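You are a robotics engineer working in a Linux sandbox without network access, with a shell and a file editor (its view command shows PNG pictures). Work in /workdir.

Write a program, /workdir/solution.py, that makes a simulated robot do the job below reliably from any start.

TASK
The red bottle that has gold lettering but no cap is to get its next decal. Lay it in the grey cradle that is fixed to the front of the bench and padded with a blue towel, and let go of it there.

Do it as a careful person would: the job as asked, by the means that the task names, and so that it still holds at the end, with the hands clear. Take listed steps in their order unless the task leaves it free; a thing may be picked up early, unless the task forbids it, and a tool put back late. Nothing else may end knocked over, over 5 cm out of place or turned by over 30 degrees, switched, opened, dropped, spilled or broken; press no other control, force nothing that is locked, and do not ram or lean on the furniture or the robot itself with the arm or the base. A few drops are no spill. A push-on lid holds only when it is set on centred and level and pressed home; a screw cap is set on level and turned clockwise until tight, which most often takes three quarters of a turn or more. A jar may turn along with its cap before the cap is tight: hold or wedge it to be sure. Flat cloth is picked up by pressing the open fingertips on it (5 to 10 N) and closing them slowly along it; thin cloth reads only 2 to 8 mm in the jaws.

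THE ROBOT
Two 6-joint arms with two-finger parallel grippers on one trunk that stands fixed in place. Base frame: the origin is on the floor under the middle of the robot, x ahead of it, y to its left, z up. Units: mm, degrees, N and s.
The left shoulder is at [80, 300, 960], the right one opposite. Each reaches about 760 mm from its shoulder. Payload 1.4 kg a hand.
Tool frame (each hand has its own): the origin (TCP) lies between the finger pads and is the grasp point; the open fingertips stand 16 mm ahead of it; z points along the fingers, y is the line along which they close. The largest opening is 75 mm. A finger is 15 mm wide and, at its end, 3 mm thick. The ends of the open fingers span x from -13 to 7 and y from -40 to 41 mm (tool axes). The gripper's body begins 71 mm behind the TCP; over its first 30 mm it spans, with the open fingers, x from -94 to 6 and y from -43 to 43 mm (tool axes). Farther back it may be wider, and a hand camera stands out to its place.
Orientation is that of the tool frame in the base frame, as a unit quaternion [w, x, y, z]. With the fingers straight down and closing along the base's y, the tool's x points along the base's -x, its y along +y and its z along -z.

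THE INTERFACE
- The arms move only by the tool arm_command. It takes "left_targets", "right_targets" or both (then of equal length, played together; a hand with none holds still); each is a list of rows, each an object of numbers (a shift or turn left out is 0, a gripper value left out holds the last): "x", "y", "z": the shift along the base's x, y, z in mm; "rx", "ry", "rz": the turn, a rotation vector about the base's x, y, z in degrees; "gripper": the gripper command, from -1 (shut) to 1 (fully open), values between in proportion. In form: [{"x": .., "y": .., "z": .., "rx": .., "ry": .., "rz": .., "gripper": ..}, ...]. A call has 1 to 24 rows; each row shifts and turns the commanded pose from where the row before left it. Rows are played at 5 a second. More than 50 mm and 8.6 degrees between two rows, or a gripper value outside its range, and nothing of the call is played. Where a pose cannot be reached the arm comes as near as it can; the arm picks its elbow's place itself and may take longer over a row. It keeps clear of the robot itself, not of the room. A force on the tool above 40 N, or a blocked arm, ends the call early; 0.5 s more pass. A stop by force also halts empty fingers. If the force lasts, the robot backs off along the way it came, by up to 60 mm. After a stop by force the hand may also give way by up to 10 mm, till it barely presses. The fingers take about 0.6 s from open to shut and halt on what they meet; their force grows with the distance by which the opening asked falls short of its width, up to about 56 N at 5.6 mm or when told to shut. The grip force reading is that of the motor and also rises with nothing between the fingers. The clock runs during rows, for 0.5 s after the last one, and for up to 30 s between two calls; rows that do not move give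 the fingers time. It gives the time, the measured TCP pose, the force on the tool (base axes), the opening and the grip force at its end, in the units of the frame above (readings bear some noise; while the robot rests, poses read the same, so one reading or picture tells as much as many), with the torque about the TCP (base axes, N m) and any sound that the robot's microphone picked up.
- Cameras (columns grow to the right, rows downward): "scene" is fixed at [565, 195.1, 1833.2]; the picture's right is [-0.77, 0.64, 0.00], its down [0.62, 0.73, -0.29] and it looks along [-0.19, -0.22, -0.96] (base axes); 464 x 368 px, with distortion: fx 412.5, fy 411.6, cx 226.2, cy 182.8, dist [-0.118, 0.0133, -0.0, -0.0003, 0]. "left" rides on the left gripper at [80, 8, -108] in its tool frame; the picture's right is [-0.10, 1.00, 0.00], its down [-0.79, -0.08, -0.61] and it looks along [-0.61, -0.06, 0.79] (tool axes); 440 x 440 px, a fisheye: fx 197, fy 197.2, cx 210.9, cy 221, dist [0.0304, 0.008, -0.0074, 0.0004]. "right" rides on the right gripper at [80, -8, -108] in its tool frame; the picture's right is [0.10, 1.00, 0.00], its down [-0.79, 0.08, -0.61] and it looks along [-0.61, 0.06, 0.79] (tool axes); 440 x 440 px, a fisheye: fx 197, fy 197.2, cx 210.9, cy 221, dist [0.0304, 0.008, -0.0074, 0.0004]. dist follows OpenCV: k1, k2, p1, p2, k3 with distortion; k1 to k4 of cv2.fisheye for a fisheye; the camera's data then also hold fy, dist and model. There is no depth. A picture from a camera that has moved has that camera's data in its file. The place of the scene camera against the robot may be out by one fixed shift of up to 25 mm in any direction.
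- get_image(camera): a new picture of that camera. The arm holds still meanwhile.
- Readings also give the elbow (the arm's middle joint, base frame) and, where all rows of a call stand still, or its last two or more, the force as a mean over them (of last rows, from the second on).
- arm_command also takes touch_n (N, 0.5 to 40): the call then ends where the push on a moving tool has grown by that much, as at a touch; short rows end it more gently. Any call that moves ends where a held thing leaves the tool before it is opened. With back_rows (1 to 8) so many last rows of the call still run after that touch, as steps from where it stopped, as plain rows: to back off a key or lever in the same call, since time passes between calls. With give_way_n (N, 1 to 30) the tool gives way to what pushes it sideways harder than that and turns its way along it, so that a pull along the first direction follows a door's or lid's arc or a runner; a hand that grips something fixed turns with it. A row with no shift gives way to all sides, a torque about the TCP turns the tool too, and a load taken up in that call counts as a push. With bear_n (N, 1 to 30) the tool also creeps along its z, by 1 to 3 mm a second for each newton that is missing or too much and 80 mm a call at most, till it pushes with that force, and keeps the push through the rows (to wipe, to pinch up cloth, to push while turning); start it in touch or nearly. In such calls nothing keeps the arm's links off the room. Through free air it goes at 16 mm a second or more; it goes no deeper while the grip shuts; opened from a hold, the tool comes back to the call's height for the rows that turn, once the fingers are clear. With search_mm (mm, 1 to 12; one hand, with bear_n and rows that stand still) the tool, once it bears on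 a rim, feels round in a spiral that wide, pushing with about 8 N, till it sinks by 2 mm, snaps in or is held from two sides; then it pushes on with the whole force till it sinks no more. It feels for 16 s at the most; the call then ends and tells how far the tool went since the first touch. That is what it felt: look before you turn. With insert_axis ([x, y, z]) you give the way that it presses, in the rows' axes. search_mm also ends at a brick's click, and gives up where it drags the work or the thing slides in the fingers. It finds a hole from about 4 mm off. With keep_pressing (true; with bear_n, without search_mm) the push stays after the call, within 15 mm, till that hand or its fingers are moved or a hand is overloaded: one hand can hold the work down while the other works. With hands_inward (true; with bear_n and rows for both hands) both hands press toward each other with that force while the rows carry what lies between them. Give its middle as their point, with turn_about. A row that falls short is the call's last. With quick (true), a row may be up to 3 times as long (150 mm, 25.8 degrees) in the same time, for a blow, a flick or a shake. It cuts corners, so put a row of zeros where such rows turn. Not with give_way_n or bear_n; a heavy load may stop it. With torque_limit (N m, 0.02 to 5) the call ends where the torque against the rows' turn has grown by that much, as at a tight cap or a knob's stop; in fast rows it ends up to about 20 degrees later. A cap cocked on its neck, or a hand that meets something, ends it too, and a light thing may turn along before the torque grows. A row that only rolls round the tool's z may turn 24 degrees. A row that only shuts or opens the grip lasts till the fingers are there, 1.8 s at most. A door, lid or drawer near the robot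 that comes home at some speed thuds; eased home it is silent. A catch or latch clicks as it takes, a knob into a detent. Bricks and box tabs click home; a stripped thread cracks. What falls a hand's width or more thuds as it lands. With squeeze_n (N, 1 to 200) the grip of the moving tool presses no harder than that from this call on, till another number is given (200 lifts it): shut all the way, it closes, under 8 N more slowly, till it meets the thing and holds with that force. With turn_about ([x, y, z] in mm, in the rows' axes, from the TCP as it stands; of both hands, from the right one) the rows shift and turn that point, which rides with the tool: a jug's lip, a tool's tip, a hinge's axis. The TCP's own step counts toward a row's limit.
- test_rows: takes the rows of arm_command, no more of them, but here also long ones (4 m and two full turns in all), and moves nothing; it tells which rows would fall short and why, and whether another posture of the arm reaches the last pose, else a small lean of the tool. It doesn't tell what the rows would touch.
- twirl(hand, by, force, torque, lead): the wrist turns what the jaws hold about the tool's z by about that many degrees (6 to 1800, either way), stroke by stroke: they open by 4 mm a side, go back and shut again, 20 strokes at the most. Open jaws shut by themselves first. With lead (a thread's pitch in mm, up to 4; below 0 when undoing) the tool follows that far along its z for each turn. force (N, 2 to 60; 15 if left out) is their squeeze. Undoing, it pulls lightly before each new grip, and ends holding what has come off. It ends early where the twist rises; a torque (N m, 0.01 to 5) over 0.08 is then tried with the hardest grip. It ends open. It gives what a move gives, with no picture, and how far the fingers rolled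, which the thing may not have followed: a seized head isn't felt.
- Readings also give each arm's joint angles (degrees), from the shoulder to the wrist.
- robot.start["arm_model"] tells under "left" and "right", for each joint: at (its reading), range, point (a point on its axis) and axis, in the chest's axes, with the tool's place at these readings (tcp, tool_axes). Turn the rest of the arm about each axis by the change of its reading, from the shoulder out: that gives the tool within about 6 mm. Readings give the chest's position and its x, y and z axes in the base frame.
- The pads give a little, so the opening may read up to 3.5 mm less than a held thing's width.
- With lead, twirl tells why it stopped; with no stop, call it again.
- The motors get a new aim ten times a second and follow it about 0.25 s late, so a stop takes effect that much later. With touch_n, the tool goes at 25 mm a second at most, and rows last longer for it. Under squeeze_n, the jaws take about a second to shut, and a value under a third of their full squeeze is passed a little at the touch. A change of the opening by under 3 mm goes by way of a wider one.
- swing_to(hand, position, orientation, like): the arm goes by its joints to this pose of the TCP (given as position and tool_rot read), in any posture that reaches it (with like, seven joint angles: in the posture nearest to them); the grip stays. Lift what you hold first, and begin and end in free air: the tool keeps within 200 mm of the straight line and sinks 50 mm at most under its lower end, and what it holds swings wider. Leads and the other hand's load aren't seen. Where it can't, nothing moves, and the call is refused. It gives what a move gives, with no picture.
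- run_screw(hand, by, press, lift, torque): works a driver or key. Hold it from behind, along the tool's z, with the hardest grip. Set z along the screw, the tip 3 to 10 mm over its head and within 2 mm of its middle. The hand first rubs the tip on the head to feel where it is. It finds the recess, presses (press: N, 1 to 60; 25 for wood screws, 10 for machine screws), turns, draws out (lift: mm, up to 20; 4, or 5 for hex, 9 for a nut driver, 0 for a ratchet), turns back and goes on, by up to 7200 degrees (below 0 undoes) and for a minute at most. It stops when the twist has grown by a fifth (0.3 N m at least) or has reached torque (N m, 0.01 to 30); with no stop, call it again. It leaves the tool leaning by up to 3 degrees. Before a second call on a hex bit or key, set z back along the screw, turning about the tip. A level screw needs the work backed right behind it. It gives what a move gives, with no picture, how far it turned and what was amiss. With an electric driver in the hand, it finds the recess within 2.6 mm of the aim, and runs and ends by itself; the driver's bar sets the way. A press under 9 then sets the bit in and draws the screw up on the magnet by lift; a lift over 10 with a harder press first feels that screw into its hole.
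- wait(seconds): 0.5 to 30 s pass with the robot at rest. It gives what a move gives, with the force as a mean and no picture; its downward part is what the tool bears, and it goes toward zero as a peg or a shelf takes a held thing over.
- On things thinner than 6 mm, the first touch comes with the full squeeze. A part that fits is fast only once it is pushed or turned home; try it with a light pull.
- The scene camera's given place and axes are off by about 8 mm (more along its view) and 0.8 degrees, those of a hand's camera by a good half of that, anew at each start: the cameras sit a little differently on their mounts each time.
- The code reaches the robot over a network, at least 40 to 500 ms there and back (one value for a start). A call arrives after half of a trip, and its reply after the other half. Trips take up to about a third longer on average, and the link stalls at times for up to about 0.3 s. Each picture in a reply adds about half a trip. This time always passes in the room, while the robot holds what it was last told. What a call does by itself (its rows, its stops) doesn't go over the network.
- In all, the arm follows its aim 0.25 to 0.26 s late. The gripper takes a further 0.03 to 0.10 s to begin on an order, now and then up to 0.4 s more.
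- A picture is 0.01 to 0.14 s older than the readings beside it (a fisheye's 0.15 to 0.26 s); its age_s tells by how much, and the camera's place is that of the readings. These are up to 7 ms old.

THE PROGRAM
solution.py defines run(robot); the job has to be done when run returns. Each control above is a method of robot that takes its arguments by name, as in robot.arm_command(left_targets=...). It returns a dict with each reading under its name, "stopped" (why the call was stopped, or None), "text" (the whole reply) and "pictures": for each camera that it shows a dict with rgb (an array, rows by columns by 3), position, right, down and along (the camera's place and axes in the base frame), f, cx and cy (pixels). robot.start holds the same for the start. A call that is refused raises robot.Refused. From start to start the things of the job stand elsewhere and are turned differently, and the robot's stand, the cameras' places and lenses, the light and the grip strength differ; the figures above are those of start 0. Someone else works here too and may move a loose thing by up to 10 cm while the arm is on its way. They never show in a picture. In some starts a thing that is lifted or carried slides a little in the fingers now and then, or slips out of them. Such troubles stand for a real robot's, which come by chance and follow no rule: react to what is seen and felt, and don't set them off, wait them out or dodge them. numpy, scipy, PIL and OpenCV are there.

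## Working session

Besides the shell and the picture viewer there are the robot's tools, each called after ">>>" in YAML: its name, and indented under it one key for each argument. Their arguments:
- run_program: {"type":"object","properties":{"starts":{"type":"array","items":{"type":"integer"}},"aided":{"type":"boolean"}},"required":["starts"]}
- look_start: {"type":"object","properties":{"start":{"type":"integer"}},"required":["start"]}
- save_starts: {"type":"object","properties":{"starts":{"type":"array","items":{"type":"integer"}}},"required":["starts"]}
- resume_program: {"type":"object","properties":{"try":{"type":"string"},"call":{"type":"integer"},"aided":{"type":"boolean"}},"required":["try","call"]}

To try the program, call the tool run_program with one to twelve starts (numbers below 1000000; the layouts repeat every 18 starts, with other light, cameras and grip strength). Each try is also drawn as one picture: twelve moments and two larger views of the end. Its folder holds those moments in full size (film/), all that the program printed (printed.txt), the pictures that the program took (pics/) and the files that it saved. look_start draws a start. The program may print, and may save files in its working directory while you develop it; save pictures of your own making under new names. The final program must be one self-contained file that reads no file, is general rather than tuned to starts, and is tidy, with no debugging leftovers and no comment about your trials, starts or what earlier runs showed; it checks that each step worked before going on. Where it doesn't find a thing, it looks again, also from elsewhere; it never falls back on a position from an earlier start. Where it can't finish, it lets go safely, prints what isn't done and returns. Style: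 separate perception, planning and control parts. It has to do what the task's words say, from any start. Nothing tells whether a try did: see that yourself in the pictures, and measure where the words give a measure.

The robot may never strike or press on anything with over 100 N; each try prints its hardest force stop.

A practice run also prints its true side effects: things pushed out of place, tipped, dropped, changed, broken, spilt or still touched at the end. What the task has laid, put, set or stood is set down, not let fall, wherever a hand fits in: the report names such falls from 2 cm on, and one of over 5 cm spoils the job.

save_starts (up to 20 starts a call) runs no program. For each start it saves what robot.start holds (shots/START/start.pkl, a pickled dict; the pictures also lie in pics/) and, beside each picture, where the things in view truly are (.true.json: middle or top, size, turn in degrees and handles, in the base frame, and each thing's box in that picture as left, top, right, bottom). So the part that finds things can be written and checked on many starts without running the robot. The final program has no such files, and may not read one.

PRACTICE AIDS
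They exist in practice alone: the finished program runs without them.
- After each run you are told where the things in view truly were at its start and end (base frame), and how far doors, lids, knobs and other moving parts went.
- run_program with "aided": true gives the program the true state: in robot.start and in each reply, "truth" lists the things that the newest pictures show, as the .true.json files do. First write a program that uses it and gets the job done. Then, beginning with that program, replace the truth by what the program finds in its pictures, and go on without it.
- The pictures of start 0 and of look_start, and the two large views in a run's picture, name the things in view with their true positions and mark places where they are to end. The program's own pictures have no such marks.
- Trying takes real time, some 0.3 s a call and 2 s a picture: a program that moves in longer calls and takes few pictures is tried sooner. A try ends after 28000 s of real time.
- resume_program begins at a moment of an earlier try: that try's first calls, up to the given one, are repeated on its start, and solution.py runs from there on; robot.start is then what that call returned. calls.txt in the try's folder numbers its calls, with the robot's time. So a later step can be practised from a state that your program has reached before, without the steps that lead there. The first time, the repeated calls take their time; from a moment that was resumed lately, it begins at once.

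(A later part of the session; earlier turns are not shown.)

View /workdir/runs/027_start405/film.png

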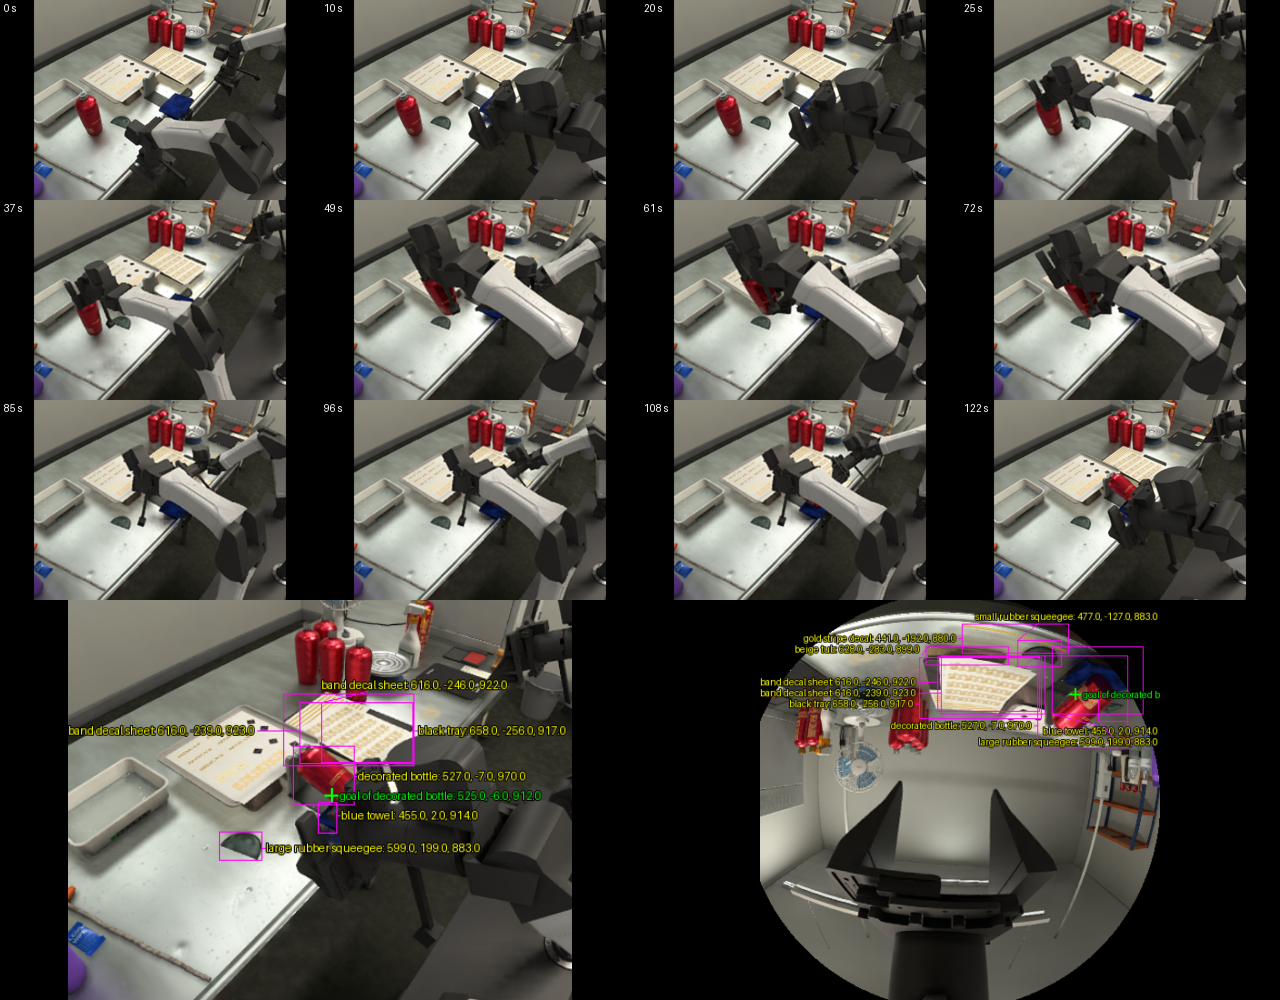

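View /workdir/runs/027_start413/film.png

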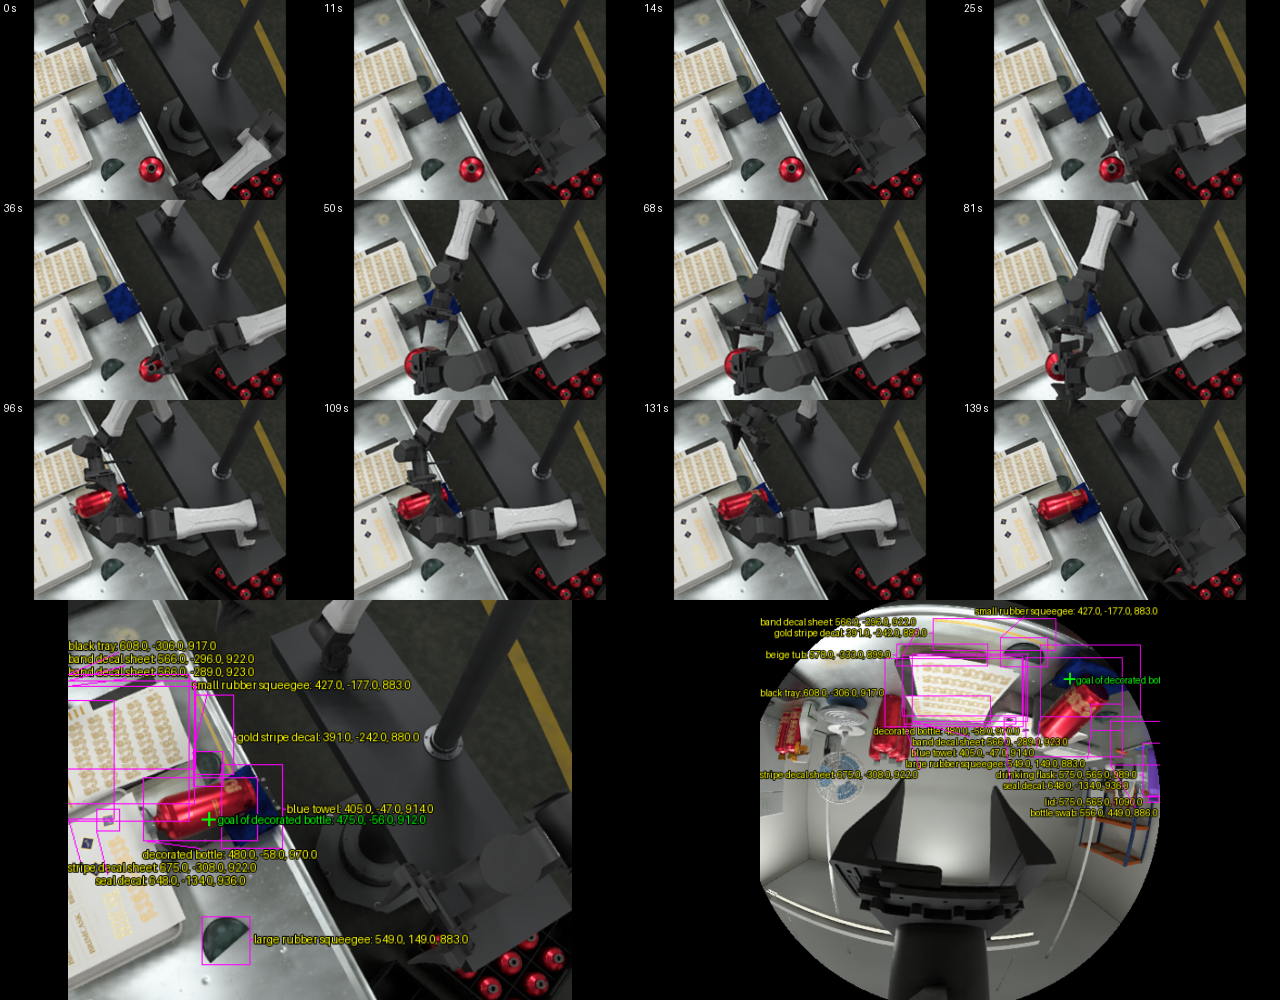

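```bash
cd /workdir; ls runs/027_start405 runs/027_start405/film; for d in runs/027_*; do echo "$d: $(cat $d/printed.txt | tr '\n' '|')"; done; head -c 6000 runs/027_start405/calls.txt
```

```text
runs/027_start405:
calls.txt
film
film.png
pics
printed.txt
solution.py

runs/027_start405/film:
00_0s.png
01_10s.png
02_20s.png
03_25s.png
04_37s.png
05_49s.png
06_61s.png
07_72s.png
08_85s.png
09_96s.png
10_108s.png
11_122s.png
runs/027_start402: Done: the bottle lies in the cradle and the hands are clear.|
runs/027_start403: Done: the bottle lies in the cradle and the hands are clear.|
runs/027_start404: Done: the bottle lies in the cradle and the hands are clear.|
runs/027_start405: Done: the bottle lies in the cradle and the hands are clear.|
runs/027_start406: Done: the bottle lies in the cradle and the hands are clear.|
runs/027_start407: Done: the bottle lies in the cradle and the hands are clear.|
runs/027_start408: Done: the bottle lies in the cradle and the hands are clear.|
runs/027_start409: Done: the bottle lies in the cradle and the hands are clear.|
runs/027_start410: Done: the bottle lies in the cradle and the hands are clear.|
runs/027_start411: Done: the bottle lies in the cradle and the hands are clear.|
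runs/027_start412: Done: the bottle lies in the cradle and the hands are clear.|
runs/027_start413: Done: the bottle lies in the cradle and the hands are clear.|
1 2.1 s arm_command
2 4.4 s arm_command
3 4.5 s get_image
4 6.9 s arm_command
5 9.2 s arm_command
6 9.3 s get_image
7 9.6 s get_image
8 11.4 s arm_command
9 11.5 s get_image
10 12.9 s arm_command
11 14.1 s arm_command
12 16.2 s arm_command
13 18.4 s arm_command
14 19.8 s arm_command
15 19.9 s get_image
16 19.9 s get_image
17 22.9 s arm_command
18 22.9 s get_image
19 25.4 s arm_command
20 25.5 s get_image
21 28.1 s arm_command
22 29.5 s arm_command
23 31.1 s arm_command
24 31.1 s get_image
25 32.7 s arm_command
26 34.1 s arm_command
27 34.1 s get_image
28 35.7 s arm_command
29 37.1 s arm_command
30 37.2 s get_image
31 39.0 s arm_command
32 42.5 s arm_command
33 45.3 s arm_command
34 45.4 s get_image
35 49.2 s arm_command
36 49.3 s get_image
37 52.0 s arm_command
38 52.0 s get_image
39 53.6 s arm_command
40 53.7 s get_image
41 56.2 s arm_command
42 57.6 s arm_command
43 58.9 s arm_command
44 59.0 s get_image
45 61.2 s arm_command
46 61.2 s get_image
47 62.9 s arm_command
48 62.9 s get_image
49 64.6 s arm_command
50 66.5 s arm_command
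51 68.9 s arm_command
52 70.3 s arm_command
53 71.8 s arm_command
54 75.0 s arm_command
55 79.2 s arm_command
56 81.8 s arm_command
57 81.8 s get_image
58 82.3 s get_image
59 85.1 s arm_command
60 85.2 s get_image
61 87.2 s arm_command
62 88.8 s arm_command
63 90.3 s arm_command
64 91.7 s arm_command
65 93.1 s arm_command
66 93.2 s get_image
67 96.4 s arm_command
68 97.9 s arm_command
69 98.0 s get_image
70 102.4 s arm_command
71 102.5 s get_image
72 104.1 s arm_command
73 105.3 s arm_command
74 108.5 s arm_command
75 109.8 s arm_command
76 109.9 s get_image
77 110.2 s get_image
78 113.8 s arm_command
79 116.2 s arm_command
80 119.2 s arm_command
81 121.5 s arm_command
```

>>> run_program:
  starts: [414,415,416,417,418,419]

```text
start 414: the program ran to its end; ended at 103 s after 66 calls; force stops 0; side effects: none; picture: runs/028_start414/film.png
truly, at the start (base frame, mm): decorated bottle middle [582.0, 205.0, 982.0], turned -18.0 degrees; bottle cradle top [475.0, -106.0, 912.0], turned -90.0 degrees; gold stripe decal middle [391.0, -292.0, 880.0], its own corners [[391.0, -187.0, 880.0], [384.0, -398.0, 880.0], [391.0, -398.0, 880.0], [398.0, -187.0, 880.0]], 100% lying open; small rubber squeegee middle [427.0, -227.0, 883.0], turned -180.0 degrees; blue towel middle [405.0, -97.0, 914.0], its own corners [[453.0, -33.0, 905.0], [455.0, -162.0, 914.0], [452.0, -154.0, 923.0], [445.0, -25.0, 911.0]], 51% lying open; band decal sheet middle [566.0, -339.0, 923.0], its own corners [[449.0, -233.0, 922.0], [433.0, -422.0, 923.0], [682.0, -444.0, 923.0], [698.0, -255.0, 923.0]], 100% lying open; band decal sheet middle [566.0, -346.0, 922.0], its own corners [[444.0, -248.0, 922.0], [439.0, -438.0, 923.0], [688.0, -444.0, 923.0], [693.0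, -254.0, 923.0]], 100% lying open; beige tub middle [578.0, -383.0, 899.0], turned -90.0 degrees; black tray middle [608.0, -356.0, 917.0], turned -90.0 degrees; large rubber squeegee middle [549.0, 99.0, 883.0], turned -76.0 degrees; bottle swab middle [556.0, 399.0, 886.0], turned 15.0 degrees; sponge middle [440.0, 600.0, 896.0]; wipe sachet middle [619.0, 456.0, 882.0]; drinking flask middle [575.0, 515.0, 989.0], turned -90.0 degrees; seal decal middle [648.0, -184.0, 936.0], its own corners [[625.0, -178.0, 937.0], [642.0, -207.0, 936.0], [671.0, -190.0, 937.0], [654.0, -161.0, 936.0]], 100% lying open; stripe decal sheet middle [675.0, -358.0, 922.0], its own corners [[589.0, -250.0, 922.0], [601.0, -475.0, 922.0], [761.0, -466.0, 922.0], [749.0, -242.0, 922.0]], 100% lying open
truly, at the end (base frame, mm): decorated bottle middle [482.0, -106.0, 971.0], turned -66.0 degrees; bottle cradle top [475.0, -106.0, 912.0], turned -90.0 degrees; gold stripe decal middle [391.0, -292.0, 880.0], its own corners [[391.0, -187.0, 880.0], [384.0, -398.0, 880.0], [391.0, -398.0, 880.0], [398.0, -187.0, 880.0]], 100% lying open; small rubber squeegee middle [427.0, -227.0, 883.0], turned -180.0 degrees; blue towel middle [405.0, -97.0, 914.0], its own corners [[454.0, -34.0, 905.0], [455.0, -162.0, 914.0], [453.0, -155.0, 923.0], [444.0, -25.0, 912.0]], 51% lying open; lid middle [575.0, 515.0, 1090.0], turned -90.0 degrees; band decal sheet middle [566.0, -339.0, 923.0], its own corners [[449.0, -233.0, 922.0], [433.0, -422.0, 923.0], [682.0, -444.0, 923.0], [698.0, -255.0, 923.0]], 100% lying open; band decal sheet middle [566.0, -346.0, 922.0], its own corners [[444.0, -248.0, 922.0], [439.0, -438.0, 923.0], [688.0, -444.0, 923.0], [693.0, -254.0, 923.0]], 100% lying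 open; beige tub middle [578.0, -383.0, 899.0], turned -90.0 degrees; drinking flask middle [575.0, 515.0, 989.0], turned -90.0 degrees; black tray middle [608.0, -356.0, 917.0], turned -90.0 degrees; large rubber squeegee middle [549.0, 99.0, 883.0], turned -76.0 degrees; bottle swab middle [556.0, 399.0, 886.0], turned 15.0 degrees; sponge middle [440.0, 600.0, 896.0]; seal decal middle [648.0, -184.0, 936.0], its own corners [[625.0, -178.0, 937.0], [642.0, -207.0, 936.0], [671.0, -190.0, 937.0], [654.0, -161.0, 936.0]], 100% lying open; wipe sachet middle [619.0, 456.0, 882.0]
Done: the bottle lies in the cradle and the hands are clear.

start 415: the program ran to its end; ended at 106 s after 70 calls; force stops 0; side effects: none; picture: runs/028_start415/film.png
truly, at the start (base frame, mm): decorated bottle middle [550.0, 247.0, 982.0], turned 14.0 degrees; bottle cradle top [475.0, -106.0, 912.0], turned -90.0 degrees; gold stripe decal middle [391.0, -292.0, 880.0], its own corners [[391.0, -187.0, 880.0], [384.0, -398.0, 880.0], [391.0, -398.0, 880.0], [398.0, -187.0, 880.0]], 100% lying open; small rubber squeegee middle [427.0, -227.0, 883.0], turned -180.0 degrees; blue towel middle [405.0, -97.0, 914.0], its own corners [[453.0, -33.0, 905.0], [455.0, -162.0, 914.0], [452.0, -154.0, 923.0], [445.0, -25.0, 911.0]], 51% lying open; band decal sheet middle [566.0, -339.0, 923.0], its own corners [[449.0, -233.0, 922.0], [433.0, -422.0, 923.0], [682.0, -444.0, 923.0], [698.0, -255.0, 923.0]], 100% lying open; band decal sheet middle [566.0, -346.0, 922.0], its own corners [[444.0, -248.0, 922.0], [439.0, -438.0, 923.0], [688.0, -444.0, 923.0], [693.0, -254.0, 923.0]], 100% lying open; beige tub middle [578.0, -383.0, 899.0], turned -90.0 degrees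; black tray middle [608.0, -356.0, 917.0], turned -90.0 degrees; large rubber squeegee middle [549.0, 99.0, 883.0], turned -76.0 degrees; bottle swab middle [556.0, 399.0, 886.0], turned 15.0 degrees; sponge middle [440.0, 600.0, 896.0]; wipe sachet middle [619.0, 456.0, 882.0]; drinking flask middle [575.0, 515.0, 989.0], turned -90.0 degrees; seal decal middle [648.0, -184.0, 936.0], its own corners [[625.0, -178.0, 937.0], [642.0, -207.0, 936.0], [671.0, -190.0, 937.0], [654.0, -161.0, 936.0]], 100% lying open; stripe decal sheet middle [675.0, -358.0, 922.0], its own corners [[589.0, -250.0, 922.0], [601.0, -475.0, 922.0], [761.0, -466.0, 922.0], [749.0, -242.0, 922.0]], 100% lying open
truly, at the end (base frame, mm): decorated bottle middle [483.0, -107.0, 971.0], turned -23.0 degrees; bottle cradle top [475.0, -106.0, 912.0], turned -90.0 degrees; gold stripe decal middle [391.0, -292.0, 880.0], its own corners [[391.0, -187.0, 880.0], [384.0, -398.0, 880.0], [391.0, -398.0, 880.0], [398.0, -187.0, 880.0]], 100% lying open; small rubber squeegee middle [427.0, -227.0, 883.0], turned -180.0 degrees; blue towel middle [405.0, -98.0, 914.0], its own corners [[454.0, -34.0, 905.0], [455.0, -162.0, 914.0], [452.0, -156.0, 923.0], [444.0, -26.0, 913.0]], 51% lying open; lid middle [575.0, 515.0, 1090.0], turned -90.0 degrees; band decal sheet middle [566.0, -339.0, 923.0], its own corners [[449.0, -233.0, 922.0], [433.0, -422.0, 923.0], [682.0, -444.0, 923.0], [698.0, -255.0, 923.0]], 100% lying open; band decal sheet middle [566.0, -346.0, 922.0], its own corners [[444.0, -248.0, 922.0], [439.0, -438.0, 923.0], [688.0, -444.0, 923.0], [693.0, -254.0, 923.0]], 100% lying open; beige tub middle [578.0, -383.0, 899.0], turned -90.0 degrees; drinking flask middle [575.0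, 515.0, 989.0], turned -90.0 degrees; black tray middle [608.0, -356.0, 917.0], turned -90.0 degrees; sponge middle [440.0, 600.0, 896.0]; large rubber squeegee middle [549.0, 99.0, 883.0], turned -76.0 degrees; bottle swab middle [556.0, 399.0, 886.0], turned 15.0 degrees; seal decal middle [648.0, -184.0, 936.0], its own corners [[625.0, -178.0, 937.0], [642.0, -207.0, 936.0], [671.0, -190.0, 937.0], [654.0, -161.0, 936.0]], 100% lying open
Done: the bottle lies in the cradle and the hands are clear.

start 416: the program ran to its end; ended at 113 s after 75 calls; force stops 0; side effects: none; picture: runs/028_start416/film.png
truly, at the start (base frame, mm): decorated bottle middle [660.0, 251.0, 982.0], turned -46.0 degrees; bottle cradle top [525.0, -56.0, 912.0], turned -90.0 degrees; gold stripe decal middle [441.0, -242.0, 880.0], its own corners [[441.0, -137.0, 880.0], [434.0, -348.0, 880.0], [441.0, -348.0, 880.0], [448.0, -137.0, 880.0]], 100% lying open; small rubber squeegee middle [477.0, -177.0, 883.0], turned -180.0 degrees; blue towel middle [455.0, -47.0, 914.0], its own corners [[503.0, 17.0, 905.0], [505.0, -112.0, 914.0], [502.0, -104.0, 923.0], [495.0, 25.0, 911.0]], 51% lying open; band decal sheet middle [616.0, -289.0, 923.0], its own corners [[499.0, -183.0, 922.0], [483.0, -372.0, 923.0], [732.0, -394.0, 923.0], [748.0, -205.0, 923.0]], 100% lying open; band decal sheet middle [616.0, -296.0, 922.0], its own corners [[494.0, -198.0, 922.0], [489.0, -388.0, 923.0], [738.0, -394.0, 923.0], [743.0, -204.0, 923.0]], 100% lying open; beige tub middle [628.0, -333.0, 899.0], turned -90.0 degrees; large rubber squeegee middle [599.0, 149.0, 883.0], turned -76.0 degrees; black tray middle [658.0, -306.0, 917.0], turned -90.0 degrees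; bottle swab middle [606.0, 449.0, 886.0], turned 15.0 degrees; sponge middle [490.0, 650.0, 896.0]; wipe sachet middle [669.0, 506.0, 882.0]; stripe decal sheet middle [725.0, -308.0, 922.0], its own corners [[639.0, -200.0, 922.0], [651.0, -425.0, 922.0], [811.0, -416.0, 922.0], [799.0, -192.0, 922.0]], 100% lying open; drinking flask middle [625.0, 565.0, 989.0], turned -90.0 degrees; seal decal middle [698.0, -134.0, 936.0], its own corners [[675.0, -128.0, 937.0], [692.0, -157.0, 936.0], [721.0, -140.0, 937.0], [704.0, -111.0, 936.0]], 100% lying open
truly, at the end (base frame, mm): decorated bottle middle [532.0, -57.0, 971.0], turned -83.0 degrees; bottle cradle top [525.0, -56.0, 912.0], turned -90.0 degrees; gold stripe decal middle [441.0, -242.0, 880.0], its own corners [[441.0, -137.0, 880.0], [434.0, -348.0, 880.0], [441.0, -348.0, 880.0], [448.0, -137.0, 880.0]], 100% lying open; small rubber squeegee middle [477.0, -177.0, 883.0], turned -180.0 degrees; blue towel middle [455.0, -47.0, 914.0], its own corners [[504.0, 16.0, 905.0], [505.0, -112.0, 914.0], [502.0, -105.0, 923.0], [494.0, 24.0, 913.0]], 51% lying open; band decal sheet middle [616.0, -289.0, 923.0], its own corners [[499.0, -183.0, 922.0], [483.0, -372.0, 923.0], [732.0, -394.0, 923.0], [748.0, -205.0, 923.0]], 100% lying open; band decal sheet middle [616.0, -296.0, 922.0], its own corners [[494.0, -198.0, 922.0], [489.0, -388.0, 923.0], [738.0, -394.0, 923.0], [743.0, -204.0, 923.0]], 100% lying open; beige tub middle [628.0, -333.0, 899.0], turned -90.0 degrees; lid middle [625.0, 565.0, 1090.0], turned -90.0 degrees; black tray middle [658.0, -306.0, 917.0], turned -90.0 degrees; large rubber squeegee middle [599.0, 149.0, 883.0], turned -76.0 degrees
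Done: the bottle lies in the cradle and the hands are clear.

start 417: the program ran to its end; ended at 134 s after 79 calls; force stops 0; side effects: none; picture: runs/028_start417/film.png
truly, at the start (base frame, mm): decorated bottle middle [469.0, 299.0, 982.0], turned 174.0 degrees; bottle cradle top [525.0, -6.0, 912.0], turned -90.0 degrees; gold stripe decal middle [441.0, -192.0, 880.0], its own corners [[441.0, -87.0, 880.0], [434.0, -298.0, 880.0], [441.0, -298.0, 880.0], [448.0, -87.0, 880.0]], 100% lying open; small rubber squeegee middle [477.0, -127.0, 883.0], turned -180.0 degrees; sponge middle [490.0, 700.0, 896.0]; band decal sheet middle [616.0, -246.0, 922.0], its own corners [[494.0, -148.0, 922.0], [489.0, -338.0, 923.0], [738.0, -344.0, 923.0], [743.0, -154.0, 923.0]], 100% lying open; band decal sheet middle [616.0, -239.0, 923.0], its own corners [[499.0, -133.0, 922.0], [483.0, -322.0, 923.0], [732.0, -344.0, 923.0], [748.0, -155.0, 923.0]], 100% lying open; beige tub middle [628.0, -283.0, 899.0], turned -90.0 degrees; wad of backing paper middle [447.0, 858.0, 898.0], turned -90.0 degrees; blue towel middle [455.0, 3.0, 914.0], its own corners [[503.0, 67.0, 905.0], [505.0, -62.0, 914.0], [502.0, -54.0, 923.0], [495.0, 75.0, 911.0]], 51% lying open; black tray middle [658.0, -256.0, 917.0], turned -90.0 degrees; wad of backing paper middle [471.0, 928.0, 898.0], turned -90.0 degrees; bottle swab middle [606.0, 499.0, 886.0], turned 15.0 degrees; stripe decal sheet middle [725.0, -258.0, 922.0], its own corners [[639.0, -150.0, 922.0], [651.0, -375.0, 922.0], [811.0, -366.0, 922.0], [799.0, -142.0, 922.0]], 100% lying open
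truly, at the end (base frame, mm): decorated bottle middle [535.0, -5.0, 971.0], turned 104.0 degrees; bottle cradle top [525.0, -6.0, 912.0], turned -90.0 degrees; gold stripe decal middle [441.0, -192.0, 880.0], its own corners [[441.0, -87.0, 880.0], [434.0, -298.0, 880.0], [441.0, -298.0, 880.0], [448.0, -87.0, 880.0]], 100% lying open; small rubber squeegee middle [477.0, -127.0, 883.0], turned -180.0 degrees; blue towel middle [455.0, 2.0, 914.0], its own corners [[504.0, 66.0, 905.0], [505.0, -62.0, 914.0], [502.0, -56.0, 923.0], [495.0, 74.0, 913.0]], 51% lying open; band decal sheet middle [616.0, -246.0, 922.0], its own corners [[494.0, -148.0, 922.0], [489.0, -338.0, 923.0], [738.0, -344.0, 923.0], [743.0, -154.0, 923.0]], 100% lying open; band decal sheet middle [616.0, -239.0, 923.0], its own corners [[499.0, -133.0, 922.0], [483.0, -322.0, 923.0], [732.0, -344.0, 923.0], [748.0, -155.0, 923.0]], 100% lying open; large rubber squeegee middle [599.0, 199.0, 883.0], turned -76.0 degrees; beige tub middle [628.0, -283.0, 899.0], turned -90.0 degrees; black tray middle [658.0, -256.0, 917.0], turned -90.0 degrees
Done: the bottle lies in the cradle and the hands are clear.

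start 418: the program ran to its end; ended at 122 s after 67 calls; force stops 0; side effects: none; picture: runs/028_start418/film.png
truly, at the start (base frame, mm): decorated bottle middle [496.0, 242.0, 982.0], turned 163.0 degrees; bottle cradle top [425.0, -106.0, 912.0], turned -90.0 degrees; gold stripe decal middle [341.0, -292.0, 880.0], its own corners [[341.0, -187.0, 880.0], [334.0, -398.0, 880.0], [341.0, -398.0, 880.0], [348.0, -187.0, 880.0]], 100% lying open; drinking flask middle [525.0, 515.0, 989.0], turned -90.0 degrees; bottle swab middle [506.0, 399.0, 886.0], turned 15.0 degrees; lid middle [525.0, 515.0, 1090.0], turned -90.0 degrees; small rubber squeegee middle [377.0, -227.0, 883.0], turned -180.0 degrees; large rubber squeegee middle [499.0, 99.0, 883.0], turned -76.0 degrees; band decal sheet middle [516.0, -346.0, 922.0], its own corners [[394.0, -248.0, 922.0], [389.0, -438.0, 923.0], [638.0, -444.0, 923.0], [643.0, -254.0, 923.0]], 100% lying open; band decal sheet middle [516.0, -339.0, 923.0], its own corners [[399.0, -233.0, 922.0], [383.0, -422.0, 923.0], [632.0, -444.0, 923.0], [648.0, -255.0, 923.0]], 100% lying open; beige tub middle [528.0, -383.0, 899.0], turned -90.0 degrees; sponge middle [390.0, 600.0, 896.0]; black tray middle [558.0, -356.0, 917.0], turned -90.0 degrees; blue towel middle [355.0, -97.0, 914.0], its own corners [[403.0, -33.0, 905.0], [405.0, -162.0, 914.0], [402.0, -154.0, 923.0], [395.0, -25.0, 911.0]], 51% lying open; stripe decal sheet middle [625.0, -358.0, 922.0], its own corners [[539.0, -250.0, 922.0], [551.0, -475.0, 922.0], [711.0, -466.0, 922.0], [699.0, -242.0, 922.0]], 100% lying open; plain red bottle middle [650.0, -545.0, 982.0], turned 50.0 degrees
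truly, at the end (base frame, mm): decorated bottle middle [434.0, -107.0, 971.0], turned 113.0 degrees; bottle cradle top [425.0, -106.0, 912.0], turned -90.0 degrees; gold stripe decal middle [341.0, -292.0, 880.0], its own corners [[341.0, -187.0, 880.0], [334.0, -398.0, 880.0], [341.0, -398.0, 880.0], [348.0, -187.0, 880.0]], 100% lying open; small rubber squeegee middle [377.0, -227.0, 883.0], turned -180.0 degrees; lid middle [525.0, 515.0, 1090.0], turned -90.0 degrees; band decal sheet middle [516.0, -339.0, 923.0], its own corners [[399.0, -233.0, 922.0], [383.0, -422.0, 923.0], [632.0, -444.0, 923.0], [648.0, -255.0, 923.0]], 100% lying open; blue towel middle [355.0, -97.0, 914.0], its own corners [[404.0, -34.0, 905.0], [405.0, -162.0, 914.0], [402.0, -155.0, 923.0], [394.0, -26.0, 913.0]], 51% lying open; band decal sheet middle [516.0, -346.0, 922.0], its own corners [[394.0, -248.0, 922.0], [389.0, -438.0, 923.0], [638.0, -444.0, 923.0], [643.0, -254.0, 923.0]], 100% lying open; beige tub middle [528.0, -383.0, 899.0], turned -90.0 degrees; drinking flask middle [525.0, 515.0, 989.0], turned -90.0 degrees; black tray middle [558.0, -356.0, 917.0], turned -90.0 degrees; bottle swab middle [506.0, 399.0, 886.0], turned 15.0 degrees; seal decal middle [598.0, -184.0, 936.0], its own corners [[575.0, -178.0, 937.0], [592.0, -207.0, 936.0], [621.0, -190.0, 937.0], [604.0, -161.0, 936.0]], 100% lying open; large rubber squeegee middle [499.0, 99.0, 883.0], turned -76.0 degrees; stripe decal sheet middle [625.0, -358.0, 922.0], its own corners [[539.0, -250.0, 922.0], [551.0, -475.0, 922.0], [711.0, -466.0, 922.0], [699.0, -242.0, 922.0]], 100% lying open; wipe sachet middle [569.0, 456.0, 882.0]
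Done: the bottle lies in the cradle and the hands are clear.

start 419: the program ran to its end; ended at 102 s after 61 calls; force stops 0; side effects: none; picture: runs/028_start419/film.png
truly, at the start (base frame, mm): decorated bottle middle [620.0, 310.0, 982.0], turned 176.0 degrees; bottle cradle top [525.0, -56.0, 912.0], turned -90.0 degrees; gold stripe decal middle [441.0, -242.0, 880.0], its own corners [[441.0, -137.0, 880.0], [434.0, -348.0, 880.0], [441.0, -348.0, 880.0], [448.0, -137.0, 880.0]], 100% lying open; small rubber squeegee middle [477.0, -177.0, 883.0], turned -180.0 degrees; blue towel middle [455.0, -47.0, 914.0], its own corners [[503.0, 17.0, 905.0], [505.0, -112.0, 914.0], [502.0, -104.0, 923.0], [495.0, 25.0, 911.0]], 51% lying open; band decal sheet middle [616.0, -289.0, 923.0], its own corners [[499.0, -183.0, 922.0], [483.0, -372.0, 923.0], [732.0, -394.0, 923.0], [748.0, -205.0, 923.0]], 100% lying open; band decal sheet middle [616.0, -296.0, 922.0], its own corners [[494.0, -198.0, 922.0], [489.0, -388.0, 923.0], [738.0, -394.0, 923.0], [743.0, -204.0, 923.0]], 100% lying open; beige tub middle [628.0, -333.0, 899.0], turned -90.0 degrees; large rubber squeegee middle [599.0, 149.0, 883.0], turned -76.0 degrees; black tray middle [658.0, -306.0, 917.0], turned -90.0 degrees; bottle swab middle [606.0, 449.0, 886.0], turned 15.0 degrees; sponge middle [490.0, 650.0, 896.0]; wipe sachet middle [669.0, 506.0, 882.0]; stripe decal sheet middle [725.0, -308.0, 922.0], its own corners [[639.0, -200.0, 922.0], [651.0, -425.0, 922.0], [811.0, -416.0, 922.0], [799.0, -192.0, 922.0]], 100% lying open; drinking flask middle [625.0, 565.0, 989.0], turned -90.0 degrees; seal decal middle [698.0, -134.0, 936.0], its own corners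 [[675.0, -128.0, 937.0], [692.0, -157.0, 936.0], [721.0, -140.0, 937.0], [704.0, -111.0, 936.0]], 100% lying open
truly, at the end (base frame, mm): decorated bottle middle [533.0, -55.0, 971.0], turned 115.0 degrees; bottle cradle top [525.0, -56.0, 912.0], turned -90.0 degrees; gold stripe decal middle [441.0, -242.0, 880.0], its own corners [[441.0, -137.0, 880.0], [434.0, -348.0, 880.0], [441.0, -348.0, 880.0], [448.0, -137.0, 880.0]], 100% lying open; small rubber squeegee middle [477.0, -177.0, 883.0], turned -180.0 degrees; blue towel middle [455.0, -47.0, 914.0], its own corners [[503.0, 16.0, 905.0], [505.0, -112.0, 913.0], [503.0, -105.0, 923.0], [494.0, 25.0, 912.0]], 51% lying open; band decal sheet middle [616.0, -289.0, 923.0], its own corners [[499.0, -183.0, 922.0], [483.0, -372.0, 923.0], [732.0, -394.0, 923.0], [748.0, -205.0, 923.0]], 100% lying open; band decal sheet middle [616.0, -296.0, 922.0], its own corners [[494.0, -198.0, 922.0], [489.0, -388.0, 923.0], [738.0, -394.0, 923.0], [743.0, -204.0, 923.0]], 100% lying open; beige tub middle [628.0, -333.0, 899.0], turned -90.0 degrees; lid middle [625.0, 565.0, 1090.0], turned -90.0 degrees; black tray middle [658.0, -306.0, 917.0], turned -90.0 degrees; large rubber squeegee middle [599.0, 149.0, 883.0], turned -76.0 degrees
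Done: the bottle lies in the cradle and the hands are clear.
```

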